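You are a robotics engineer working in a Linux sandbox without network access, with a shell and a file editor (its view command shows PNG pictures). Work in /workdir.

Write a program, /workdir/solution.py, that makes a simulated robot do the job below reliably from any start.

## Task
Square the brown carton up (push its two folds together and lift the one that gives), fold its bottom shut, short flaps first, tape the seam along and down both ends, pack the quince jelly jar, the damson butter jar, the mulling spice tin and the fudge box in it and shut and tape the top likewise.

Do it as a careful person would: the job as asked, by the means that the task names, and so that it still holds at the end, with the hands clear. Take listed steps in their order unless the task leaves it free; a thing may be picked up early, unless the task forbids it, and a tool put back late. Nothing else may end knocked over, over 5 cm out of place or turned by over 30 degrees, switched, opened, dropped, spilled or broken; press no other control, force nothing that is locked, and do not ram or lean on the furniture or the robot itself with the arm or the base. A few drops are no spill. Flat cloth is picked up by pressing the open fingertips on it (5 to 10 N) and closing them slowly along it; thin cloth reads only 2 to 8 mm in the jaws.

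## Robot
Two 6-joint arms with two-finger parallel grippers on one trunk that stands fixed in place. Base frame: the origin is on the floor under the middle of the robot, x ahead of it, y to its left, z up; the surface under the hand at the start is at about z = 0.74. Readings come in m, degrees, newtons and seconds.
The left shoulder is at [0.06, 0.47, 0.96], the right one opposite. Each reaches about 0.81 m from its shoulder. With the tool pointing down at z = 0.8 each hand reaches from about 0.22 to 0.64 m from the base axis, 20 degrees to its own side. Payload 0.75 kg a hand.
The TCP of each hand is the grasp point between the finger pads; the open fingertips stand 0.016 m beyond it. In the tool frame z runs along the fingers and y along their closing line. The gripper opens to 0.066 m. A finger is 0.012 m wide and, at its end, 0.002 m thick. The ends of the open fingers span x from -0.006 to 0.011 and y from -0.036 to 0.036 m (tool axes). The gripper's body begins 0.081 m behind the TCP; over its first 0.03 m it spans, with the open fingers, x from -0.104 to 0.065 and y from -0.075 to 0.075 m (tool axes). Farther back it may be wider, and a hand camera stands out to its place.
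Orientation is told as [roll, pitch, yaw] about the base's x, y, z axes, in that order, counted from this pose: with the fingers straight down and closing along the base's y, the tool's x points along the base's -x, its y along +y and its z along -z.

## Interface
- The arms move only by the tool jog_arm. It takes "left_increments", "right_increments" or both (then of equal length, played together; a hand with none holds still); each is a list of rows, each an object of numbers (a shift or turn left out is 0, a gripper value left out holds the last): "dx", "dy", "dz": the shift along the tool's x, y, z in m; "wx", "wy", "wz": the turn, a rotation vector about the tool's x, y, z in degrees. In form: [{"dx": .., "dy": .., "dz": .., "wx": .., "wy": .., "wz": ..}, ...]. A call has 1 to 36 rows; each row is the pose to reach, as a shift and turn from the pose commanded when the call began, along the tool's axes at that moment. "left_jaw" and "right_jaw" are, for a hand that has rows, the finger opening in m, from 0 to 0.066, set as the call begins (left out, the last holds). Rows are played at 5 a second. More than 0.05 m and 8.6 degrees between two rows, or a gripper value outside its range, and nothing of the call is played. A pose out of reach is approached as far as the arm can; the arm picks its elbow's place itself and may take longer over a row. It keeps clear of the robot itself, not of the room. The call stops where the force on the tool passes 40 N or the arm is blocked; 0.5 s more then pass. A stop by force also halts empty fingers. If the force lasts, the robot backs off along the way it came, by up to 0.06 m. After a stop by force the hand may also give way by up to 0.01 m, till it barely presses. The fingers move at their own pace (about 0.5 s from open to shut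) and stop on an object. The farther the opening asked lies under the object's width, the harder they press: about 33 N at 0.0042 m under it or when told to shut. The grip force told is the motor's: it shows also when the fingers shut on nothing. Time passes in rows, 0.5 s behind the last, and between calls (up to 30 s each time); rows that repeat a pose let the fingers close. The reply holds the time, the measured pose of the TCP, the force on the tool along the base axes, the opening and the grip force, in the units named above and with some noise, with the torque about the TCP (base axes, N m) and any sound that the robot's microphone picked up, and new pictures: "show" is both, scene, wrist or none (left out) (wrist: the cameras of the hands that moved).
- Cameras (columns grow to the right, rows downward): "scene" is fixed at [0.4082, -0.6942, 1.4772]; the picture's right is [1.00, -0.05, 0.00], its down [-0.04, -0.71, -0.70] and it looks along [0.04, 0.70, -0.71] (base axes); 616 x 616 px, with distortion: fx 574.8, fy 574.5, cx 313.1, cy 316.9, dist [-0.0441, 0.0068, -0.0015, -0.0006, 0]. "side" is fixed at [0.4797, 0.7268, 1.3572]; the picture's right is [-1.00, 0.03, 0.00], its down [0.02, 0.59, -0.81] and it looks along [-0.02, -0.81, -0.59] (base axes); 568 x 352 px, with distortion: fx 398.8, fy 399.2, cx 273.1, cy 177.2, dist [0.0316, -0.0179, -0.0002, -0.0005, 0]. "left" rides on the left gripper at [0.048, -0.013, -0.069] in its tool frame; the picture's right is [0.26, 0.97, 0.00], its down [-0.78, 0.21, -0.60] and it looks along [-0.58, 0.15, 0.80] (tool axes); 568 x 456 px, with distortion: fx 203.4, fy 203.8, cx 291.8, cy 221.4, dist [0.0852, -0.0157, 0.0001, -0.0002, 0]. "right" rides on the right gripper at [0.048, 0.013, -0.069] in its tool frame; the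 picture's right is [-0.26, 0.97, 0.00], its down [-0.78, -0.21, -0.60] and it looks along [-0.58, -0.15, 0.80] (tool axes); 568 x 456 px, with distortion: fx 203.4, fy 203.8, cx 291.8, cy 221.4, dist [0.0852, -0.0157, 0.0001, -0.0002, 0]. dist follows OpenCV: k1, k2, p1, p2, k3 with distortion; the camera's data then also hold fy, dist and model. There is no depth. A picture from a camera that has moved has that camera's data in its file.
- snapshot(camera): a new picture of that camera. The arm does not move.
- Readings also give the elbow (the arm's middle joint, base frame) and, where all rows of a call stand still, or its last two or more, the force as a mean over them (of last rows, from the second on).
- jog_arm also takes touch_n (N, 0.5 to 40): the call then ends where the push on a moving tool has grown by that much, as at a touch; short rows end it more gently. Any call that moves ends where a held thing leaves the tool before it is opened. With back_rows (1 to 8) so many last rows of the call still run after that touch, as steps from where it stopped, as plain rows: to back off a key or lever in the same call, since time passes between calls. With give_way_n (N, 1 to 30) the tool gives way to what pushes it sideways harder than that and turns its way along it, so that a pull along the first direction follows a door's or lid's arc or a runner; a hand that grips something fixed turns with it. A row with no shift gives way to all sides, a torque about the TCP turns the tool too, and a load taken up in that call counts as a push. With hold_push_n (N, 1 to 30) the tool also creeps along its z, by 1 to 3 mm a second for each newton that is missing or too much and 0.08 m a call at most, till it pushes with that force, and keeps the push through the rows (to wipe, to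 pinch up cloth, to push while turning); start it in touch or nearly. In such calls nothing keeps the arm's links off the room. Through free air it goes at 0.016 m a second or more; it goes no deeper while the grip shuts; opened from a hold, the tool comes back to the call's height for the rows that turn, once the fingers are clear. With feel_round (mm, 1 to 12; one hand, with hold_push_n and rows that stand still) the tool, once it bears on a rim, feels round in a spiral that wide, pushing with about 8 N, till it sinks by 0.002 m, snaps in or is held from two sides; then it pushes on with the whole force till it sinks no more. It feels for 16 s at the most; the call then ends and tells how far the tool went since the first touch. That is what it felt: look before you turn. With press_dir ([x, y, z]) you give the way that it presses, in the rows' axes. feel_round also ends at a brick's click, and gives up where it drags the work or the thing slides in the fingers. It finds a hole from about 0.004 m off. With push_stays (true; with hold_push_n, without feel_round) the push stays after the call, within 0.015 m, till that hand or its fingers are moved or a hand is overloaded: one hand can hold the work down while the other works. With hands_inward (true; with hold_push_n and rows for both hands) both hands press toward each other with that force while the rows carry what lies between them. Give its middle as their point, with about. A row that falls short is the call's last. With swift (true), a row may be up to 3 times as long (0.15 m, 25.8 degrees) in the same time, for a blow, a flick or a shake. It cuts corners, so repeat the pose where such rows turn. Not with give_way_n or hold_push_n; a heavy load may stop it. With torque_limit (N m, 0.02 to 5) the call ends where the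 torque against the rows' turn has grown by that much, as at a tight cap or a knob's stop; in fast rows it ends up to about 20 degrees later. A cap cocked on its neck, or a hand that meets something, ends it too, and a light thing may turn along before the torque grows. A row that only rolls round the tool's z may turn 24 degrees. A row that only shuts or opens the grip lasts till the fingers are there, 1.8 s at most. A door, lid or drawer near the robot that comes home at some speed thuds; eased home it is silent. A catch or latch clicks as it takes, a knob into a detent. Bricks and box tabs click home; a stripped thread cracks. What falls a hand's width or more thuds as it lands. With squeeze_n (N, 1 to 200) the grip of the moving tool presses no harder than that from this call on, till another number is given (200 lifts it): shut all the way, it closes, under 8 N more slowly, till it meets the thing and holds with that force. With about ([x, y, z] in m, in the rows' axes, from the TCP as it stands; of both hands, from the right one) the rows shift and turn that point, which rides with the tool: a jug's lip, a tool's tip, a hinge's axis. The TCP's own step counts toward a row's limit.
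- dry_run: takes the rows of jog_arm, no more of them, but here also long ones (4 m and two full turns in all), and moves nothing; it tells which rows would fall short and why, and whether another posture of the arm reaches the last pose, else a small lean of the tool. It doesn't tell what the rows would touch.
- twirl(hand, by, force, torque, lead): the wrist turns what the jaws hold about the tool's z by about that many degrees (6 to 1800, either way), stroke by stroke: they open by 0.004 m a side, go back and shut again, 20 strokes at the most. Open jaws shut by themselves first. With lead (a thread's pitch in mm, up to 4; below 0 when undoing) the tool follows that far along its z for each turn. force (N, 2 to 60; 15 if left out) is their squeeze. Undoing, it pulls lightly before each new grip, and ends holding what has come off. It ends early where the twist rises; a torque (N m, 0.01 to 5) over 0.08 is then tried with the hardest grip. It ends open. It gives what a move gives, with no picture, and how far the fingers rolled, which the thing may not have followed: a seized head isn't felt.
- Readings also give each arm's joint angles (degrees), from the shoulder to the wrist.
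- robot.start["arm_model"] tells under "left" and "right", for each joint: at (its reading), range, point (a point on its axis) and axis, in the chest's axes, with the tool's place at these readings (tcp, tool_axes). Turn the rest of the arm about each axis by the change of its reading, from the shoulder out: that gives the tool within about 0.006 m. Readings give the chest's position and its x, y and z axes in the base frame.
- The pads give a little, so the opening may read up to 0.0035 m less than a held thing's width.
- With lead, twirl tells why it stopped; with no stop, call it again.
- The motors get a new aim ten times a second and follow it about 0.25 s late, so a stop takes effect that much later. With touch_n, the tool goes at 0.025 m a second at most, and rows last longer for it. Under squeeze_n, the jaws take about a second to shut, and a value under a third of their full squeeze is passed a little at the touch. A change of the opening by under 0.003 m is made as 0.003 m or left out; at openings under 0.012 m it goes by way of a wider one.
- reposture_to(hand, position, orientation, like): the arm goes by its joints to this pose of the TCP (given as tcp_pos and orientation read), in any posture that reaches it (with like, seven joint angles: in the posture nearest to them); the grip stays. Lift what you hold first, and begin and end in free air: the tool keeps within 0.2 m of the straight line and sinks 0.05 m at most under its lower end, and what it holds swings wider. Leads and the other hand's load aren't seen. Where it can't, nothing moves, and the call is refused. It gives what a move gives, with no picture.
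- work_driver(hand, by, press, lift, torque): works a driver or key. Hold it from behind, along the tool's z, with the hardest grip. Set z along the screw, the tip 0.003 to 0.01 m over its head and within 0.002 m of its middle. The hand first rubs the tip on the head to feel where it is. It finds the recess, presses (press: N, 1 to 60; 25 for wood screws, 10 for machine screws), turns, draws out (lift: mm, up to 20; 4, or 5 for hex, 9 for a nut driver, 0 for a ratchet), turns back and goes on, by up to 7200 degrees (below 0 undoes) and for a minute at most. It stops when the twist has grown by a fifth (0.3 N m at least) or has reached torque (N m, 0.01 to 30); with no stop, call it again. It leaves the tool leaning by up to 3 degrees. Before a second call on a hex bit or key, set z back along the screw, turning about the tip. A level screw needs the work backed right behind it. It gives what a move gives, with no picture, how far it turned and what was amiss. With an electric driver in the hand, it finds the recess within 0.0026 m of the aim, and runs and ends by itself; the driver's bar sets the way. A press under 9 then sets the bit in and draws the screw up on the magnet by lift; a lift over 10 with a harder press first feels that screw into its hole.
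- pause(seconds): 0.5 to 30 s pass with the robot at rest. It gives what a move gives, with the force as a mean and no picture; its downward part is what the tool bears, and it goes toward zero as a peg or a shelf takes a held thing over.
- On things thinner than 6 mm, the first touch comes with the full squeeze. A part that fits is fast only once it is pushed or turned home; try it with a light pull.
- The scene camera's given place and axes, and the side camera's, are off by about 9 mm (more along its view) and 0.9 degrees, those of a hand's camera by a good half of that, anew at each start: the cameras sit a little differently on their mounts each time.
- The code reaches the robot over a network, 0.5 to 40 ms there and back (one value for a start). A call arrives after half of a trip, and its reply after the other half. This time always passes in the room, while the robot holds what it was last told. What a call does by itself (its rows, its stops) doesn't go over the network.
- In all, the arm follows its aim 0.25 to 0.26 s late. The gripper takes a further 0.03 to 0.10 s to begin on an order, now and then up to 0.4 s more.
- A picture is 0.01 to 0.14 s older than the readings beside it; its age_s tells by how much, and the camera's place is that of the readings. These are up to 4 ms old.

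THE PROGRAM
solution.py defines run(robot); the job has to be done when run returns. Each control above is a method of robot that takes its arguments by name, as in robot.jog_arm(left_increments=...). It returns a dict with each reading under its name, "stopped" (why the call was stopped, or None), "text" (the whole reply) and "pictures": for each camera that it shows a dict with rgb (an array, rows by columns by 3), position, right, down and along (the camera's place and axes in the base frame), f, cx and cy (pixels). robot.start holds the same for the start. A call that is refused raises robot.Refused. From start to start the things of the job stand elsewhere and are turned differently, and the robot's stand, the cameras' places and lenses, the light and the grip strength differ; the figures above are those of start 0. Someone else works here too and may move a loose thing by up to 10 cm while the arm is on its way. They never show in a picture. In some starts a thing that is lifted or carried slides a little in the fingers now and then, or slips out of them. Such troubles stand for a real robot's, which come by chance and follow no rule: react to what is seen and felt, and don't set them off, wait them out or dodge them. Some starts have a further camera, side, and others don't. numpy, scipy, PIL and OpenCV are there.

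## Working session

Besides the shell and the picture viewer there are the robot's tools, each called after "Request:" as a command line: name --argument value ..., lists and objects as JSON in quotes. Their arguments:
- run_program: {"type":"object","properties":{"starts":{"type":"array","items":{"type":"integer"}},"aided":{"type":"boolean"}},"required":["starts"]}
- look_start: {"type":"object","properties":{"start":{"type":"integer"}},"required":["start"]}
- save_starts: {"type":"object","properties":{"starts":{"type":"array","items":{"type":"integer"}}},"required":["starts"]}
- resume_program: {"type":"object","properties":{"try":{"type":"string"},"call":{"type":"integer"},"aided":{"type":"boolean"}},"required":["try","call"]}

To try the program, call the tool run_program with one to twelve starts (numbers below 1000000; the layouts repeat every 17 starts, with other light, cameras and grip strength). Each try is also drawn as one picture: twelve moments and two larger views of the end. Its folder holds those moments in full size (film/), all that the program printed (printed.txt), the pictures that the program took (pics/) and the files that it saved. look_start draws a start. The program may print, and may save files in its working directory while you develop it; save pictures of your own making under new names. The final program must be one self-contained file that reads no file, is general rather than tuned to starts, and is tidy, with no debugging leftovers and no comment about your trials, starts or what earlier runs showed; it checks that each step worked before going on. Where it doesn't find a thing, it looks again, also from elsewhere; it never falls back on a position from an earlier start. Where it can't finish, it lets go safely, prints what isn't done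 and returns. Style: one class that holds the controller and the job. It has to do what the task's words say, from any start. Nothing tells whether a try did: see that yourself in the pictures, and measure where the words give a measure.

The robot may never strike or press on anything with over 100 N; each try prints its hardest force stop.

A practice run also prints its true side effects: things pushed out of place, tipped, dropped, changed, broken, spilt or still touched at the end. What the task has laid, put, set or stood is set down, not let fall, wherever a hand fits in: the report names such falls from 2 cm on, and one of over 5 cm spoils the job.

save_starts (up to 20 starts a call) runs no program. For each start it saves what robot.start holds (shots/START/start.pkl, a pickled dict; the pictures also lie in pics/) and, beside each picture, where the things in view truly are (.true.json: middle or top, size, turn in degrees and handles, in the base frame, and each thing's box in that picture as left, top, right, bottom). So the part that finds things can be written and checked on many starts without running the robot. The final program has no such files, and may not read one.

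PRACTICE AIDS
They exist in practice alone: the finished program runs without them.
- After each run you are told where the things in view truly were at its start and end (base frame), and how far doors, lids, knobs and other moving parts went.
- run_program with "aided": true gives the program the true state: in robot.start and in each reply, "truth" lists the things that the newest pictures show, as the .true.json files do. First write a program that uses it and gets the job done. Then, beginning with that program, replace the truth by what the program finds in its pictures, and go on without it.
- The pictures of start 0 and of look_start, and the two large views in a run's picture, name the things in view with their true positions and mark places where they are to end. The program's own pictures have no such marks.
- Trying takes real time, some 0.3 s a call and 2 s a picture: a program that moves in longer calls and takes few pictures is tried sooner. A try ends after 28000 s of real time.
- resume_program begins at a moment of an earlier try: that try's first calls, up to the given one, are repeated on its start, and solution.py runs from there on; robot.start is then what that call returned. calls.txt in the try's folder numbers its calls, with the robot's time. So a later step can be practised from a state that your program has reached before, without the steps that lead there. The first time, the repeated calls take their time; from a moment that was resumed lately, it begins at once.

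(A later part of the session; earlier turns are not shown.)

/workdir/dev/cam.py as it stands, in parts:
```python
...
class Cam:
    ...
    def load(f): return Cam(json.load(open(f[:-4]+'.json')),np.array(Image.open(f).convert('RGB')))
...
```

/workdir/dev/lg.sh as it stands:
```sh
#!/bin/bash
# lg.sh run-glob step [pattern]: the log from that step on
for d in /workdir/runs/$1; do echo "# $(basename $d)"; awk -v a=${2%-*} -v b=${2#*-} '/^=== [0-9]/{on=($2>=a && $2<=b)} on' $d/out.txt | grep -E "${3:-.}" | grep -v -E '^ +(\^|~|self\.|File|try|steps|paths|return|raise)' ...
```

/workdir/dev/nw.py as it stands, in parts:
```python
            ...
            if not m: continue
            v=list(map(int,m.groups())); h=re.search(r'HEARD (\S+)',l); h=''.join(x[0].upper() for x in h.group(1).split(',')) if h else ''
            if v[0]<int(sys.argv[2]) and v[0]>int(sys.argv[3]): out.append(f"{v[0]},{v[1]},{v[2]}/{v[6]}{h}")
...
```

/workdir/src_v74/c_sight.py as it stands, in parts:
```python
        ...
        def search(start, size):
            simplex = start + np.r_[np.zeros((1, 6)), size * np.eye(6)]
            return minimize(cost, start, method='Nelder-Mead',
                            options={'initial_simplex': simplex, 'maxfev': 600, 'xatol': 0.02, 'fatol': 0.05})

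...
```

```bash
cd /workdir/runs; cat > /tmp/pf.py <<'E'
import glob,re,sys
for f in sorted(sum([glob.glob(f'/workdir/runs/{p}/out.txt') for p in sys.argv[1:]],[])):
    L=[l for l in open(f) if re.match(r'\[\d+\] (push_folds|raise_walls|square_up)',l)]
    tries=[];cur=[]
    for l in L:
        cur.append(l)
        if 'square_up' in l and 'push_folds' in ''.join(cur): tries.append(cur);cur=[]
    for t in tries:
        both=[l for l in t if 'push_folds' in l]
        ln=[int(re.search(r':(\d+)',l).group(1)) for l in both]
        u=sorted(set(ln))
        def g(k,h,last=True):
            c=[l for l,n in zip(both,ln) if n==u[k] and '|'+h in l]
            m=re.search(r'\|'+h+r' e=(\[.*?\]) F=(\[.*?\])',c[-1 if last else 0]); return re.sub(r' +',' ',m.group(1)).replace('[ ','[')
        C=lambda l:(re.search(r'C\((.*?)\) y(\S+) t(\S+) th(\S+)',l) or [0,'','','',''])
        try: print(f.split('/')[3],C(both[0])[1],'L',g(1,'l'),g(2,'l'),g(3,'l'),g(4,'l'),'R',g(2,'r'),g(3,'r'),g(4,'r'),'n',ln.count(u[5]),'t',C(both[-1])[3],'th',C(both[-1])[4],'->',C(t[-1])[4])
        except Exception as e: print(f,e)
E
python3 /tmp/pf.py '062*' '067*' '07[0-4]*'
```

```text
062_start119 426,-141,742 L [0 -1 2] [2 -2 9] [-1 2 -1] [1 3 1] R [2 -1 3] [3 0 0] [4 0 0] n 8 t 0 th 31 -> 61
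062_start120 420,-140,742 L [1 -2 3] [1 -2 6] [-1 0 -1] [1 0 2] R [1 -1 3] [0 0 0] [2 -1 0] n 6 t 0 th 31 -> 64
062_start121 432,-161,742 L [1 -1 2] [1 -3 10] [0 0 -1] [1 0 1] R [-1 0 3] [-1 0 -1] [1 -1 0] n 7 t 0 th 30 -> 64
062_start122 399,-143,742 L [0 -2 3] [3 -5 12] [1 -1 2] [2 0 4] R [0 -2 6] [-1 0 0] [2 -2 0] n 6 t 0 th 30 -> 65
062_start123 394,-50,742 L [1 0 1] [4 -3 9] [0 0 -1] [0 1 1] R [1 0 4] [-1 0 -1] [1 0 0] n 5 t 0 th 30 -> 62
062_start125 394,-137,742 L [-1 -1 2] [1 -3 9] [-2 0 -1] [1 1 1] R [-1 0 6] [0 0 0] [2 -2 0] n 5 t 0 th 30 -> 65
062_start127 419,-163,742 L [-1 -1 3] [1 -2 9] [1 0 -1] [1 1 1] R [-1 -1 4] [0 0 0] [0 -2 0] n 6 t 0 th 31 -> 64
062_start129 398,-196,742 L [0 0 2] [2 -3 9] [1 0 2] [2 -1 5] R [-1 -1 3] [-1 0 -1] [1 -1 -1] n 5 t 0 th 30 -> 63
062_start130 429,15,742 L [1 -1 1] [1 -2 7] [2 0 -1] [2 0 1] R [-2 0 2] [1 0 0] [2 0 2] n 6 t 0 th 30 -> 63
062_start131 400,-162,742 L [0 -1 1] [2 -3 10] [1 1 -1] [1 1 1] R [0 0 5] [0 0 0] [2 -2 0] n 5 t 0 th 31 -> 64
062_start132 399,-217,742 L [0 1 3] [2 -2 10] [0 0 0] [-3 2 1] R [1 -1 5] [2 -1 0] [2 -5 0] n 6 t 0 th 31 -> 61
062_start133 432,-143,742 L [0 -1 2] [2 -2 11] [1 0 1] [1 1 1] R [1 -2 6] [1 -1 0] [5 -2 0] n 9 t 0 th 31 -> 61
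067_start210 398,-137,742 L [0 -1 2] [1 -2 6] [0 -1 0] [1 -2 4] R [2 -1 4] [1 -1 0] [3 -1 0] n 5 t 0 th 31 -> 66
067_start211 432,-34,742 L [-2 0 0] [1 -1 5] [0 0 0] [0 1 1] R [1 -2 3] [0 -1 -1] [3 0 3] n 6 t 0 th 30 -> 67
067_start347 433,-54,742 L [1 1 -1] [4 -2 8] [1 1 -1] [0 1 1] R [0 -1 3] [0 0 0] [1 0 1] n 7 t 1 th 30 -> 61
070_start207 401,-140,742 L [2 1 2] [1 -2 9] [-1 0 -1] [0 1 1] R [0 -1 3] [0 0 0] [0 -1 0] n 6 t 0 th 31 -> 
070_start210 394,-135,742 L [1 -1 4] [0 -3 7] [0 -1 0] [1 -1 5] R [1 0 3] [0 0 -1] [2 -1 -1] n 5 t 0 th 31 -> 95
070_start343 398,-148,742 L [1 0 5] [1 -2 8] [-1 0 -1] [1 0 1] R [-1 -1 2] [0 0 0] [1 -1 0] n 6 t 0 th 30 -> 
070_start347 436,-56,742 L [1 1 0] [4 -1 8] [1 0 -1] [-1 1 0] R [1 0 3] [0 -1 0] [1 -1 0] n 7 t 0 th 29 -> 
071_start207 401,-140,742 L [2 1 1] [1 -2 8] [0 0 -2] [0 1 1] R [1 -1 2] [1 -1 0] [2 -2 0] n 6 t 0 th 30 -> 32
071_start207 391,-195,742 L [0 -2 0] [2 -3 8] [2 0 3] [2 0 0] R [1 -3 6] [2 -2 -2] [1 -2 -2] n 2 t 0 th 32 -> 80
071_start210 396,-137,742 L [0 0 3] [1 -2 6] [-1 -1 -1] [1 -1 4] R [2 -1 4] [2 -1 -1] [2 -1 -1] n 6 t 0 th 31 -> 79
071_start347 435,-55,742 L [0 1 0] [3 -1 7] [1 1 0] [1 1 0] R [1 0 3] [0 -1 -1] [1 0 1] n 7 t 1 th 30 -> 32
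071_start347 427,-114,742 L [-1 0 -1] [2 -3 8] [2 -1 1] [1 2 1] R [0 -2 3] [0 -1 -1] [1 -1 1] n 3 t 0 th 32 -> 80
072_start210 394,-135,742 L [0 -1 4] [2 -2 6] [0 -1 0] [2 -2 5] R [3 -1 4] [2 -1 0] [4 -1 0] n 5 t 0 th 31 -> 82
072_start343 398,-147,742 L [-2 -3 1] [-1 -4 8] [0 0 -1] [1 1 1] R [-1 -1 3] [0 0 0] [2 -3 0] n 5 t 0 th 30 -> 75
072_start347 436,-57,742 L [1 1 0] [4 -2 7] [0 1 -1] [-1 1 0] R [2 0 3] [-1 -1 0] [2 0 1] n 7 t 1 th 31 -> 71
074_start400 398,-161,742 L [2 -2 4] [3 -3 11] [1 0 0] [1 0 4] R [-2 -1 3] [-1 0 -1] [1 -1 0] n 5 t 0 th 29 -> 80
074_start401 405,-200,742 L [1 0 0] [0 -2 6] [0 0 -1] [0 2 1] R [0 -1 4] [0 0 -1] [2 -2 -1] n 6 t 0 th 31 -> 78
074_start402 430,14,742 L [1 1 0] [2 -1 7] [0 0 -1] [2 0 1] R [-2 -1 4] [0 0 0] [0 1 2] n 5 t 0 th 29 -> 75
074_start403 395,-163,742 L [-2 0 1] [1 -2 6] [0 -1 0] [2 1 1] R [1 -1 5] [0 0 0] [2 -1 0] n 6 t 0 th 31 -> 76
074_start404 398,-212,742 L [0 -1 1] [1 -3 9] [1 -1 1] [1 1 1] R [-1 -2 7] [0 0 0] [2 -4 0] n 6 t 0 th 31 -> 80
074_start405 429,-141,742 L [0 0 0] [1 -3 8] [-1 0 -1] [1 1 1] R [1 0 3] [1 -1 0] [5 -2 1] n 7 t 0 th 31 -> 78
074_start406 400,-81,742 L [-1 -2 2] [2 -4 10] [0 0 -1] [-1 1 1] R [0 -1 3] [0 0 -1] [1 -2 0] n 5 t 0 th 30 -> 77
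074_start407 396,-216,742 L [0 0 3] [2 -3 11] [-1 0 0] [2 0 4] R [1 -1 6] [1 -1 0] [1 -2 0] n 5 t 0 th 30 -> 82
074_start408 426,-143,742 L [1 -2 3] [2 -3 7] [-1 0 0] [2 1 1] R [0 -2 3] [-1 -1 -1] [1 0 0] n 7 t 0 th 31 -> 77
074_start409 420,-140,742 L [1 0 2] [1 -2 6] [0 0 -1] [0 0 2] R [-1 0 5] [-1 0 -1] [2 -1 0] n 6 t 0 th 30 -> 77
074_start410 433,-163,742 L [3 -1 3] [4 -4 13] [1 0 2] [4 0 5] R [2 -1 6] [2 -1 0] [4 -2 0] n 7 t 10 th 2 -> 2
074_start410 460,-100,742 L [3 -13 39] [4 -19 47] [4 -2 11] [1 1 0] R [1 0 5] [1 -2 0] [3 -1 0] n 3 t 0 th 2 -> 2
074_start410 463,-93,742 L [10 -10 39] [12 -15 49] [2 -2 10] [-1 0 1] R [-1 0 5] [0 0 0] [1 0 1] n 4 t 0 th 2 -> 2
/workdir/runs/074_start410/out.txt list index out of range
/workdir/runs/074_start410/out.txt list index out of range
074_start411 399,-148,742 L [0 -1 2] [2 -4 9] [0 -1 0] [1 1 2] R [1 -1 5] [1 -1 0] [1 -2 0] n 6 t 0 th 30 -> 82
```

```bash
cd /workdir/runs; cat > /tmp/sp.py <<'E'
import glob,re,sys,pickle,numpy as np
for f in sorted(sum([glob.glob(f'/workdir/runs/{p}/log.pkl') for p in sys.argv[1:]],[])):
    G=[g for g in pickle.load(open(f,'rb')) if 'at' in g]
    for i,g in enumerate(G):
        if g['at'][0]=='raise_walls' and G[i-1]['at'][0]=='push_folds':
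            P=lambda g,h:np.array(g['L'][h+'_tcp_pos']); sp=lambda g:np.linalg.norm(P(g,'left')-P(g,'right'))
            F=lambda g,h:np.round(g['L'][h+'_wrist_force']).astype(int)
            a,b=G[i-2],G[i-1]
            print(f.split('/')[3],f'{(sp(b)-sp(a))*1000:.1f}','dL',np.round((P(b,'left')-P(a,'left'))*1000,1),'dR',np.round((P(b,'right')-P(a,'right'))*1000),'FL',F(a,'left'),F(b,'left'),'FR',F(a,'right'),F(b,'right')); break
E
python3 /tmp/sp.py '062*' '072*' '074*'
```

```text
062_start119 -13.3 dL [ 0.8  1.  -2. ] dR [-5. 23. 75.] FL [-4 25 13] [-1 19  9] FR [-10 -32   4] [ -4 -13  -4]
062_start120 -13.2 dL [ 1.1  1.1 -0.2] dR [-4. 23. 75.] FL [-4 16 12] [-2 15  8] FR [ 11 -28  -5] [ -3 -11  -5]
062_start121 -12.9 dL [ 1.3  0.9 -0.1] dR [-1. 22. 73.] FL [-4 21 11] [-1 18  9] FR [  4 -30  -1] [ -3 -11  -5]
062_start122 -13.4 dL [ 1.6  1.8 -0.1] dR [-1. 23. 75.] FL [-6 21 14] [-4 21 13] FR [  9 -30  -6] [  0 -13  -4]
062_start123 -13.7 dL [ 0.8  0.9 -0.4] dR [-7. 23. 75.] FL [-4 16 12] [-5 18 12] FR [ -9 -30  12] [ -3 -14  -4]
062_start125 -13.5 dL [ 0.8  1.5 -1.9] dR [-4. 22. 75.] FL [-7 19 13] [-4 13  7] FR [ 12 -28  -6] [ -3 -10  -5]
062_start127 -12.5 dL [ 1.5  1.2 -0.1] dR [-4. 22. 75.] FL [-8 18 14] [-6 17 10] FR [ 12 -29  -6] [  0 -11  -5]
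062_start129 -10.6 dL [1.7 1.5 0. ] dR [-4. 17. 71.] FL [-6 18 13] [-3 15 11] FR [ 10 -28  -7] [-2 -9 -7]
062_start130 -14.0 dL [ 0.5  0.3 -0.2] dR [-7. 22. 73.] FL [-1 16 13] [ 0 15 10] FR [ -8 -30  13] [ -2 -11  -5]
062_start131 -14.1 dL [ 1.   1.5 -1.8] dR [-2. 22. 74.] FL [-5 18 12] [-3 12  5] FR [  9 -30  -6] [  3 -10  -4]
062_start132 -12.7 dL [ 1.5  1.2 -0.1] dR [-3. 22. 72.] FL [-7 20 11] [-4 15  8] FR [ 10 -28  -7] [  5 -11  -3]
062_start133 -8.5 dL [ 0.3  1.2 -1.6] dR [-3. 20. 73.] FL [-4 23 12] [-1 16  6] FR [-12 -29   2] [ -4 -11  -6]
072_start210 -13.7 dL [1.6 1.7 0.1] dR [-4. 22. 75.] FL [-7 18 14] [-4 16 13] FR [ 10 -28  -4] [ -3 -11  -5]
072_start343 -13.0 dL [ 1.1  1.  -0.4] dR [-1. 22. 74.] FL [-7 20 14] [-5 17  9] FR [ 10 -29  -4] [  0 -11  -6]
072_start347 -13.8 dL [0.8 0.9 0. ] dR [-6. 23. 73.] FL [-5 15 12] [-4 14  9] FR [-12 -30  13] [ -3 -11  -5]
074_start400 -14.6 dL [ 1.4  1.5 -0.3] dR [-2. 24. 74.] FL [-6 20 14] [-5 18 13] FR [  8 -31  -5] [ -3 -13  -5]
074_start401 -11.7 dL [ 0.9  1.  -0.1] dR [-2. 18. 72.] FL [-5 17 12] [-3 14  8] FR [ 10 -30  -7] [ -1 -10  -6]
074_start402 -13.4 dL [ 0.4  0.5 -0.4] dR [-7. 22. 73.] FL [-6 16 11] [-3 13  8] FR [ -9 -27  12] [-3 -7 -7]
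074_start403 -14.1 dL [ 1.3  1.9 -2.1] dR [-3. 23. 74.] FL [-6 18 15] [-4 15  9] FR [  9 -32  -5] [ -1 -12  -4]
074_start404 -12.8 dL [ 2.   1.1 -0.2] dR [-3. 22. 73.] FL [-11  25  14] [-8 21 10] FR [ 10 -30  -6] [  0 -11  -6]
074_start405 -9.6 dL [ 1.3  0.7 -0.2] dR [-5. 20. 73.] FL [-6 22 11] [-3 18  8] FR [ -5 -28   0] [ -3 -11  -5]
074_start406 -12.8 dL [ 1.   1.7 -0.1] dR [-6. 21. 72.] FL [-8 17 13] [-7 17  9] FR [ -7 -26   3] [  0 -10  -7]
074_start407 -11.8 dL [ 1.6  1.2 -0.2] dR [-5. 21. 72.] FL [-9 21 13] [-6 18 12] FR [  9 -29  -6] [ -2 -11  -4]
074_start408 -13.3 dL [ 1.   1.2 -2. ] dR [-1. 23. 75.] FL [-4 22 13] [-2 17  8] FR [  0 -30   0] [ -2 -13  -4]
074_start409 -12.6 dL [ 1.5  1.3 -0.4] dR [-4. 22. 73.] FL [-6 19 12] [-4 16  8] FR [ 10 -28  -5] [ -4 -12  -4]
074_start410 -13.0 dL [-0.1 -1.5  2.6] dR [-0. 17. 71.] FL [-4 20 12] [-2 19 14] FR [  0 -27   2] [ -3 -17  -8]
074_start411 -13.4 dL [ 1.2  0.7 -0.4] dR [-2. 22. 74.] FL [-7 19 13] [-3 16  9] FR [  9 -30  -4] [ -1 -12  -6]
```

```bash
cd /workdir/dev; W=170 ./lg.sh "074_start402" 4-5 | grep -E "seat|far_wall|RETRY|see#|stroke|tape_seam" | head -48 | sed -E 's/ t90 sk.* R[0-9]+//'
```

```text
 seat#17 [0. -0. 2. 0. -0. -1.] G[0.525, -0.389, 0.947] y-5.0 t46
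[149] stroke:1444(365,-116,866) A-22 |r e=[2 1 -5] F=[-14 -9 -14] w=22 roller[142 -7 43]/[0 8 -3] l13 k1
 seat#18 [1. -0. 1. 1. 0. -1.] roller[142 -7 43]/[2 7 -4] l13 k1
[151] tape_far_wall:1467(365,-116,866) A-22 |r e=[-1 0 0] F=[2 2 3] w=22 roller[139 -3 -52]/[3 6 -3] l13 k1
[152] tape_far_wall:1468(364,-116,866) A-22 |r e=[5 -5 -2] F=[-11 -8 -10] w=22 roller[132 -7 -53]/[-2 5 -3] l11 k-1
[153] tape_far_wall:1470(364,-115,866) A-22 |r e=[7 -7 -1] F=[-9 -7 -9] w=22 roller[130 -8 -54]/[-14 6 -2] l9 k1
[154] tape_far_wall:1470(364,-115,866) A-22 |r e=[8 -9 3] F=[22 6 -1] w=23 roller[131 -9 -51]/[-17 7 -2] l10 k3
[155] tape_far_wall:1470(364,-115,866) A-22 |r e=[10 -11 4] F=[24 7 -1] w=23 roller[131 -9 -50]/[-18 7 -2] l11 k2
[156] tape_far_wall:1474(364,-115,866) A-22 |r e=[9 -11 1] F=[6 -3 -14] w=23 roller[130 -11 -43]/[-17 6 -2] l12 k1
[157] tape_far_wall:1474(364,-115,866) A-22 |r e=[9 -11 2] F=[12 0 -7] w=23 roller[132 -14 -30]/[-19 8 -3] l15 k3
[158] tape_far_wall:1474(364,-115,866) A-22 |r e=[9 -9 4] F=[17 1 -5] w=23 roller[129 -9 -18]/[-17 6 -3] l16 k2
[159] tape_far_wall:1474(364,-115,866) A-22 |r e=[10 -9 4] F=[18 4 -2] w=23 roller[131 -8 -6]/[-18 6 -4] l18 k2
[160] tape_far_wall:1474(364,-115,866) A-22 |r e=[6 -7 9] F=[6 -2 -7] w=23 HEARD rip roller[124 -8 9]/[-17 8 -4] l20 k2
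 RETRY the tape did not take on the far wall
 see#19 ag[43 72 3 -27] 3.4s [360 -116] A-22 sk1 fl[91 91 91 91] ERR[-4 -1 0 0][1 1 1 2]
[167] stroke:1444(364,-115,866) A-22 |r e=[0 -1 -5] F=[-14 -9 -14] w=22 roller[143 -7 41]/[-1 6 -1] l13 k0
 seat#20 [3. -0. 1. 2. -0. -2.] roller[143 -7 41]/[3 6 -3] l13 k0
[169] tape_far_wall:1467(364,-115,866) A-22 |r e=[2 0 0] F=[3 2 3] w=22 roller[142 -3 -52]/[3 7 -3] l13 k0
[170] tape_far_wall:1468(363,-114,866) A-22 |r e=[6 -5 -3] F=[-11 -8 -10] w=22 roller[131 -9 -54]/[1 8 -4] l10 k2
[171] tape_far_wall:1470(363,-114,866) A-22 |r e=[8 -7 -2] F=[-11 -9 -10] w=22 roller[131 -12 -55]/[-13 10 -2] l9 k4
[172] tape_far_wall:1470(363,-114,866) A-22 |r e=[10 -10 3] F=[24 6 -1] w=23 roller[130 -9 -52]/[-13 6 -2] l9 k0
[173] tape_far_wall:1470(363,-114,866) A-22 |r e=[11 -11 4] F=[25 5 0] w=23 roller[130 -10 -50]/[-15 7 -2] l11 k1
[174] tape_far_wall:1474(363,-114,866) A-22 |r e=[10 -11 2] F=[6 -4 -15] w=23 roller[131 -13 -42]/[-16 9 -2] l12 k3
[175] tape_far_wall:1474(363,-114,866) A-22 |r e=[10 -11 0] F=[9 -2 -11] w=23 roller[130 -13 -33]/[-14 8 -2] l13 k3
[176] tape_far_wall:1474(363,-114,866) A-22 |r e=[11 -10 3] F=[16 2 -4] w=23 roller[131 -12 -19]/[-16 9 -3] l16 k3
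[177] tape_far_wall:1474(363,-114,866) A-22 |r e=[11 -10 4] F=[15 2 -6] w=23 roller[130 -11 -7]/[-15 9 -4] l18 k3
[178] tape_far_wall:1474(363,-114,866) A-22 |r e=[7 -8 10] F=[7 -2 -6] w=23 HEARD rip roller[123 -8 10]/[-14 8 -4] l19 k2
 RETRY the tape did not take on the far wall
 see#21 ag[45 71 5 -27] 3.2s [358 -116] A-22 sk1 fl[91 91 91 91] ERR[-5 -2 0 0][1 1 1 2]
[185] stroke:1444(363,-114,866) A-22 |r e=[0 -2 -5] F=[-14 -9 -13] w=22 roller[141 -12 41]/[1 9 -1] l12 k0
 seat#22 [5. 0. 1. 1. 1. -2.] roller[141 -12 41]/[1 6 -3] l12 k0
[187] tape_far_wall:1467(363,-114,866) A-22 |r e=[0 0 -2] F=[2 1 3] w=22 roller[139 -3 -55]/[4 6 -2] l13 k1
[188] tape_far_wall:1468(363,-114,866) A-22 |r e=[5 -6 -3] F=[-10 -8 -10] w=22 roller[132 -7 -55]/[-1 5 -3] l11 k1
[189] tape_far_wall:1470(363,-114,866) A-22 |r e=[6 -8 -2] F=[-11 -8 -8] w=22 roller[130 -8 -56]/[-12 6 -1] l9 k1
[190] tape_far_wall:1470(363,-114,866) A-22 |r e=[9 -9 3] F=[23 6 0] w=22 roller[130 -10 -52]/[-13 8 -1] l9 k4
[191] tape_far_wall:1470(363,-114,866) A-22 |r e=[11 -11 4] F=[24 6 -1] w=22 roller[131 -10 -50]/[-16 7 -2] l11 k3
[192] tape_far_wall:1474(363,-114,866) A-22 |r e=[9 -11 1] F=[6 -3 -13] w=22 roller[131 -10 -43]/[-16 5 -2] l12 k3
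[193] tape_far_wall:1474(363,-114,866) A-22 |r e=[10 -10 4] F=[16 0 -6] w=22 roller[132 -9 -29]/[-17 6 -2] l15 k2
[194] tape_far_wall:1474(363,-114,866) A-22 |r e=[10 -11 4] F=[16 1 -5] w=22 roller[131 -9 -18]/[-16 6 -3] l16 k2
[195] tape_far_wall:1474(363,-114,866) A-22 |r e=[11 -10 3] F=[12 -1 -9] w=22 HEARD rip roller[131 -8 -9]/[-16 5 -3] l18 k2
[196] tape_far_wall:1474(363,-114,866) A-22 |r e=[6 -8 10] F=[10 0 -4] w=22 HEARD rip roller[123 -4 9]/[-15 5 -3] l19 k3
[197] tape_seam:1482(363,-114,866) A-22 |r e=[0 -3 18] F=[12 7 10] w=22 HEARD rip,rip roller[55 -2 15]/[2 8 -2] l10 k1
 seat#23 [6. 0. 1. 1. 1. -2.] roller[55 -2 15]/[1 6 -3] l10 k1
[202] tape_seam:1488(363,-114,866) A-22 |r e=[2 -4 19] F=[7 9 8] w=22 HEARD rip,rip,rip roller[-94 -4 14]/[1 12 -3] l12 k1
[203] tape_seam:1491(363,-113,866) A-22 |r e=[5 -4 18] F=[-1 -11 4] w=22 roller[-98 -3 14]/[0 15 -4] l16 k2
[204] tape_seam:1491(363,-113,866) A-22 |r e=[1 1 4] F=[0 0 0] w=22 roller[-123 -8 0]/[4 15 -4] l12 k0
 seat#24 [8. 0. 0. 0. 2. -3.] roller[-143 -9 0]/[6 11 -1] l58 k-2
 seat#25 [13. 2. 0. -1. 1. 3.] roller[-155 -9 -68]/[15 22 3] l56 k-4
```

```bash
cat > /workdir/dev/fw.py <<'E'
"fw.py runs: the far wall of each stroke"
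import glob,re,sys
for f in sorted(sum([glob.glob(f'/workdir/runs/{p}/out.txt') for p in sys.argv[1:]],[])):
    step=0; rows=[]
    def flush():
        global rows
        if rows: print(f.split('/')[3][:3],f.split('/')[3][9:],step,' '.join(rows[:int(6)]),'|',''.join(re.sub(r'[^R!]','',r) or '.' for r in rows[6:]))
        rows=[]
    for l in open(f):
        m=re.match(r'=== (\d+)',l)
        if m: flush(); step=int(m.group(1))
        if re.match(r'\[\d+\] tape_far_wall',l):
            m=re.search(r'roller\[\s*(-?\d+)\s+(-?\d+)\s+(-?\d+)\s*\]/.* l(\S+) k(\S+)',l); s=re.search(r'HEARD (\S+)',l); s=s.group(1).replace('rip','R').replace('snap','!').replace(',','') if s else ''
            if not rows: rows.append(re.search(r'A(-?\d+)',l).group(0) if 'A-' in l else 'A?'); continue
            rows.append((f'{m.group(1)},{m.group(2)},{m.group(3)}:l{m.group(4)}k{m.group(5)}' if m else '?')+s)
        elif re.match(r'\[\d+\]',l): flush()
E
cd /workdir/dev; python3 fw.py '062*' '072*' '074*'
```

```text
062 119 5 A-12 129,-1,-53:l10k1 129,-4,-55:l9k0 128,-5,-53:l10k-1 128,-3,-53:l12k-1 127,-6,-43:l13k1R | R.RR
062 119 16 A-32 128,0,-56:l10k0 127,-1,-55:l8k2R 128,-2,-42:l10k3!R 127,-3,-35:l12k1R 128,-2,-23:l15k2 | RR
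062 120 5 A-22 128,-3,-58:l10k-1 129,-4,-58:l9k-1 129,-1,-56:l10k-3 128,-2,-55:l11k-3 128,-6,-47:l13k0R | R.R.
062 120 16 A-34 129,-4,-57:l10k1 128,-5,-58:l9k0R 128,-5,-43:l11k2!R 129,-5,-34:l13k2R 128,-4,-23:l15k1 | R.
062 121 5 A-17 131,-1,-54:l11k1 129,-4,-55:l9k0 129,-3,-55:l10k-2 131,-3,-54:l12k-2 130,-3,-46:l13k-2R | R.R.
062 121 16 A-36 128,0,-57:l10k1 131,-1,-57:l9k1R 128,0,-43:l11k2!R 129,1,-31:l13k3R 128,0,-22:l15k3 | RR
062 122 5 A-20 129,5,-57:l10k1 127,3,-58:l8k1 128,2,-58:l10k1 127,2,-57:l11k2 128,1,-47:l12k1R | R.R.
062 122 16 A-33 129,7,-55:l11k2 128,6,-56:l9k3R 128,5,-44:l11k4!R 126,5,-35:l13k3R 128,6,-24:l15k3 | R.
062 123 5 A-20 124,4,-59:l10k-1 126,1,-59:l9k0 123,1,-56:l9k0 124,0,-56:l11k0 124,-1,-48:l12k0R | R.R.
062 123 16 A? 125,1,-59:l11k0 126,-1,-59:l9k1R 127,-3,-46:l11k3!R 124,1,-35:l13k1R 126,-2,-26:l15k3 | R.
062 125 5 A-21 126,-1,-56:l10k-1 127,-2,-58:l9k0 127,-3,-52:l10k0 127,-1,-52:l12k-2 126,-5,-44:l13k-1R | R.R.
062 125 16 A-33 127,-6,-55:l10k0 127,-7,-56:l9k1 127,-6,-51:l10k0R!R 128,-7,-43:l11k2 127,-1,-29:l13k1R | .R.
062 127 5 A-21 128,0,-58:l10k0 128,-3,-59:l9k2 129,1,-57:l10k-3 127,0,-56:l11k-3 128,-4,-46:l12k0R | R.R.
062 127 16 A-34 127,-4,-55:l10k3 127,-1,-57:l9k0R 127,-3,-41:l11k0!R 126,-3,-32:l12k2R 128,-3,-23:l15k0 | RR
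062 129 5 A-22 130,-13,-54:l10k3 130,-9,-55:l9k-1 130,-11,-52:l10k-2 131,-12,-51:l11k-1 131,-16,-43:l12k1R | R.RR
062 129 16 A-32 132,-7,-54:l11k1R 132,-8,-55:l9k1 132,-9,-42:l11k2!R 131,-9,-31:l13k1R 132,-8,-20:l16k2R | .R
062 130 5 A-22 131,-1,-56:l10k1 130,-1,-57:l8k0 131,-1,-53:l10k0 132,0,-53:l12k2 131,-1,-45:l12k1R | R.R.
062 130 16 A-32 131,2,-56:l10k2 132,0,-57:l10k3R 131,3,-41:l11k2!R 132,2,-31:l14k2R 128,2,-21:l14k1 | RR
062 131 5 A-21 131,-5,-55:l10k1 130,-4,-55:l8k0 131,-4,-53:l10k0 130,-5,-52:l11k-1 130,-5,-44:l12k-2R | R.RR
062 131 16 A-33 132,-4,-54:l11k2R 130,-4,-55:l9k1 131,-5,-40:l11k2!R 131,-4,-30:l13k1 130,-5,-20:l14k2 | RR
062 132 5 A-14 132,0,-54:l10k0 131,-4,-55:l8k1 130,-7,-54:l10k1 130,-6,-54:l11k1 132,-6,-46:l13k0R | R.R.
062 132 16 A-31 132,1,-55:l11k1 131,1,-56:l9k2R 129,0,-45:l11k2!R 130,-1,-33:l13k0R 130,0,-24:l15k1 | RR
062 132 16 A-31 130,10,-58:l10k3 129,8,-57:l9k5 128,8,-57:l9k4R 130,3,-49:l11k5!R 128,8,-36:l13k3 | .R.
062 132 16 A-31 129,5,-58:l11k2 129,8,-57:l8k2R 129,4,-47:l11k4!R 129,5,-36:l12k3R 129,5,-26:l15k4 | R.
062 133 5 A-16 125,-7,-54:l11k2 125,-8,-57:l10k0 125,-7,-54:l11k0 125,-7,-52:l12k-1 126,-10,-44:l14k1R | R.RR
062 133 16 A-33 125,-10,-55:l11k2 125,-10,-56:l10k1 125,-9,-51:l11k1 122,-9,-50:l11k1R 126,-12,-44:l13k1 | RR.R
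072 210 5 A-21 124,-2,-59:l9k1 124,-2,-59:l8k-1 123,-5,-53:l9k2 124,-4,-52:l11k2 124,-5,-44:l12k1R | R.R.
072 343 5 A-19 128,5,-57:l10k3 128,2,-57:l8k3 128,2,-56:l9k4 129,2,-55:l11k4 128,2,-48:l12k1R | R.R.
072 347 5 A-16 130,-3,-55:l10k0R 132,-5,-57:l9k0 130,-6,-43:l11k2 130,-6,-33:l13k0R 130,-6,-21:l15k1 | R.
072 347 16 A-35 131,-6,-52:l11k1 130,-7,-53:l9k1R!R 131,-3,-40:l12k1!R 131,-4,-29:l14k0 131,-5,-19:l16k0R | .R
072 347 16 A-35 128,-3,-55:l11k0 113,1,-56:l5k-1 108,4,-51:l5k-1 106,3,-51:l6k0 100,-2,-44:l6k2 | ....
072 347 16 A-36 126,2,-57:l10k0 114,4,-57:l5k0 113,3,-52:l6k2 106,4,-52:l6k1 105,3,-43:l7k1 | ....
074 400 5 A-19 129,0,-57:l10k2 131,-2,-56:l9k0 131,2,-55:l10k-1 130,0,-55:l11k0 129,0,-47:l12k-1R | R.R.
074 400 16 A-34 127,1,-57:l10k0 128,1,-59:l9k1R 128,1,-44:l11k2!R 127,0,-34:l12k2R 127,0,-25:l15k2 | RR
074 401 5 A-21 128,-7,-58:l11k0 127,-6,-58:l8k-1 128,-8,-55:l10k-1 128,-9,-54:l12k0 128,-8,-46:l12k-1R | R.R.
074 401 16 A-34 129,-11,-51:l10k1R!R 129,-13,-50:l7k3 130,-14,-37:l9k5R 132,-13,-28:l12k2 129,-12,-18:l13k2R | .R
074 401 16 A-34 128,2,-56:l10k-1 128,4,-57:l8k-1 127,8,-52:l9k-2 129,7,-51:l11k-1R 128,3,-44:l12k1 | R.RR
074 402 5 A-22 132,-7,-53:l11k-1 130,-8,-54:l9k1 131,-9,-51:l10k3 131,-9,-50:l11k2 130,-11,-43:l12k1 | ...R
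074 402 5 A-22 131,-9,-54:l10k2 131,-12,-55:l9k4 130,-9,-52:l9k0 130,-10,-50:l11k1 131,-13,-42:l12k3 | ...R
074 402 5 A-22 132,-7,-55:l11k1 130,-8,-56:l9k1 130,-10,-52:l9k4 131,-10,-50:l11k3 131,-10,-43:l12k3 | ..RR
074 402 16 A-33 131,-8,-51:l11k2R 130,-11,-51:l9k4 131,-10,-37:l11k5R 132,-11,-27:l13k4 132,-10,-17:l15k3 | .R
074 402 16 A-33 132,-8,-53:l11k5 131,-6,-55:l10k4 130,-3,-50:l10k3 129,-1,-50:l12k3 131,-5,-42:l13k6R | RR..
074 403 5 A-19 129,0,-56:l10k1 130,-1,-56:l9k4 130,-3,-53:l10k3 128,-4,-52:l10k3 130,-3,-45:l12k3R | R.R.
074 403 16 A-34 127,5,-57:l10k0 130,4,-58:l9k1R 128,7,-43:l10k3!R 127,10,-34:l13k0R 128,9,-25:l15k0 | R.
074 404 5 A-19 128,-2,-55:l10k4 126,1,-55:l9k-1 128,-1,-56:l10k0 127,-2,-54:l11k1 126,-1,-46:l12k0R | R.R.
074 404 16 A-32 125,-1,-53:l9k2 126,1,-55:l8k3R 125,-1,-43:l10k1!R 126,-1,-33:l12k3R 127,-4,-23:l15k3 | RR
074 405 5 A-22 122,-6,-55:l11k-1 122,-9,-55:l9k-1 122,-6,-52:l10k-2 122,-6,-52:l12k-2 120,-10,-43:l12k-1R | R.RR
074 405 16 A-33 123,-8,-53:l10k2 123,-11,-54:l9k3R 122,-8,-37:l11k1!R 122,-9,-29:l13k2 124,-8,-19:l15k2R | .R
074 406 5 A-19 128,-3,-55:l11k-1 127,-3,-57:l9k0 128,-5,-55:l11k1 128,-5,-55:l12k1 128,-5,-45:l13k0R | R.RR
074 406 16 A-34 127,0,-54:l10k2 127,-1,-56:l9k3R 128,0,-44:l11k4!R 128,-1,-34:l13k2R 127,0,-23:l15k3 | R.
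074 407 5 A-19 129,-1,-56:l11k1 129,-5,-57:l9k2 128,-4,-54:l10k3 127,-2,-55:l12k-1 129,-5,-46:l13k1R | R.R.
074 407 16 A-34 128,1,-57:l10k0 129,-3,-58:l9k1 129,1,-55:l10k0R 128,0,-47:l11k0 127,2,-33:l13k2 | ...
074 407 16 A-34 130,2,-57:l11k1 130,2,-58:l9k1 128,0,-55:l10k2R 131,0,-47:l12k2 128,6,-32:l14k1 | ...
074 407 16 A-34 131,1,-56:l11k1 129,0,-58:l9k2 131,0,-55:l11k4 129,0,-55:l12k3R 130,-1,-45:l13k1!R | RR..
074 408 5 A-18 128,-4,-53:l10k0 128,-6,-55:l9k1 126,-7,-54:l9k1 128,-8,-53:l11k3 126,-7,-45:l12k2R | R.R.
074 408 16 A-34 126,-5,-54:l10k3 128,-7,-55:l9k4R 129,-3,-41:l11k1!R 128,-2,-29:l13k2R 129,-3,-20:l16k2R | ..
074 409 5 A-18 127,-9,-56:l10k2 127,-8,-56:l9k0 127,-9,-53:l10k1 129,-9,-52:l11k1 128,-9,-44:l12k1R | R.RR
074 409 16 A-33 128,-5,-57:l10k0 129,-5,-58:l9k2R 130,-2,-43:l11k0!R 130,-2,-33:l13k1R 129,-3,-23:l15k1 | R.
074 411 5 A-22 130,2,-55:l10k1 131,4,-56:l9k-1 130,4,-57:l10k-2 133,3,-56:l12k-1 130,2,-46:l13k-1R | R.R.
074 411 16 A-34 130,9,-57:l11k1 129,8,-58:l9k0R 127,7,-44:l11k1!R 130,7,-35:l14k2R 128,7,-24:l15k2 | R.
```

```bash
cd /workdir/src; wc -l *.py; ls /workdir/runs | tail -15
```

```text
   262 a_eyes.py
   168 a_math.py
   192 b_motion.py
   322 c_sight.py
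   845 d_job.py
     4 ed.py
   125 fake2.py
    14 t1.py
    11 t2.py
    24 unused.py
   230 w_dev.py
    31 wrap.py
    26 x_flip.py
    36 x_pop.py
    19 x_sh.py
    58 x_tape.py
    16 z_final.py
  2383 total
072_start343
072_start347
073_start210
074_start400
074_start401
074_start402
074_start403
074_start404
074_start405
074_start406
074_start407
074_start408
074_start409
074_start410
074_start411
```

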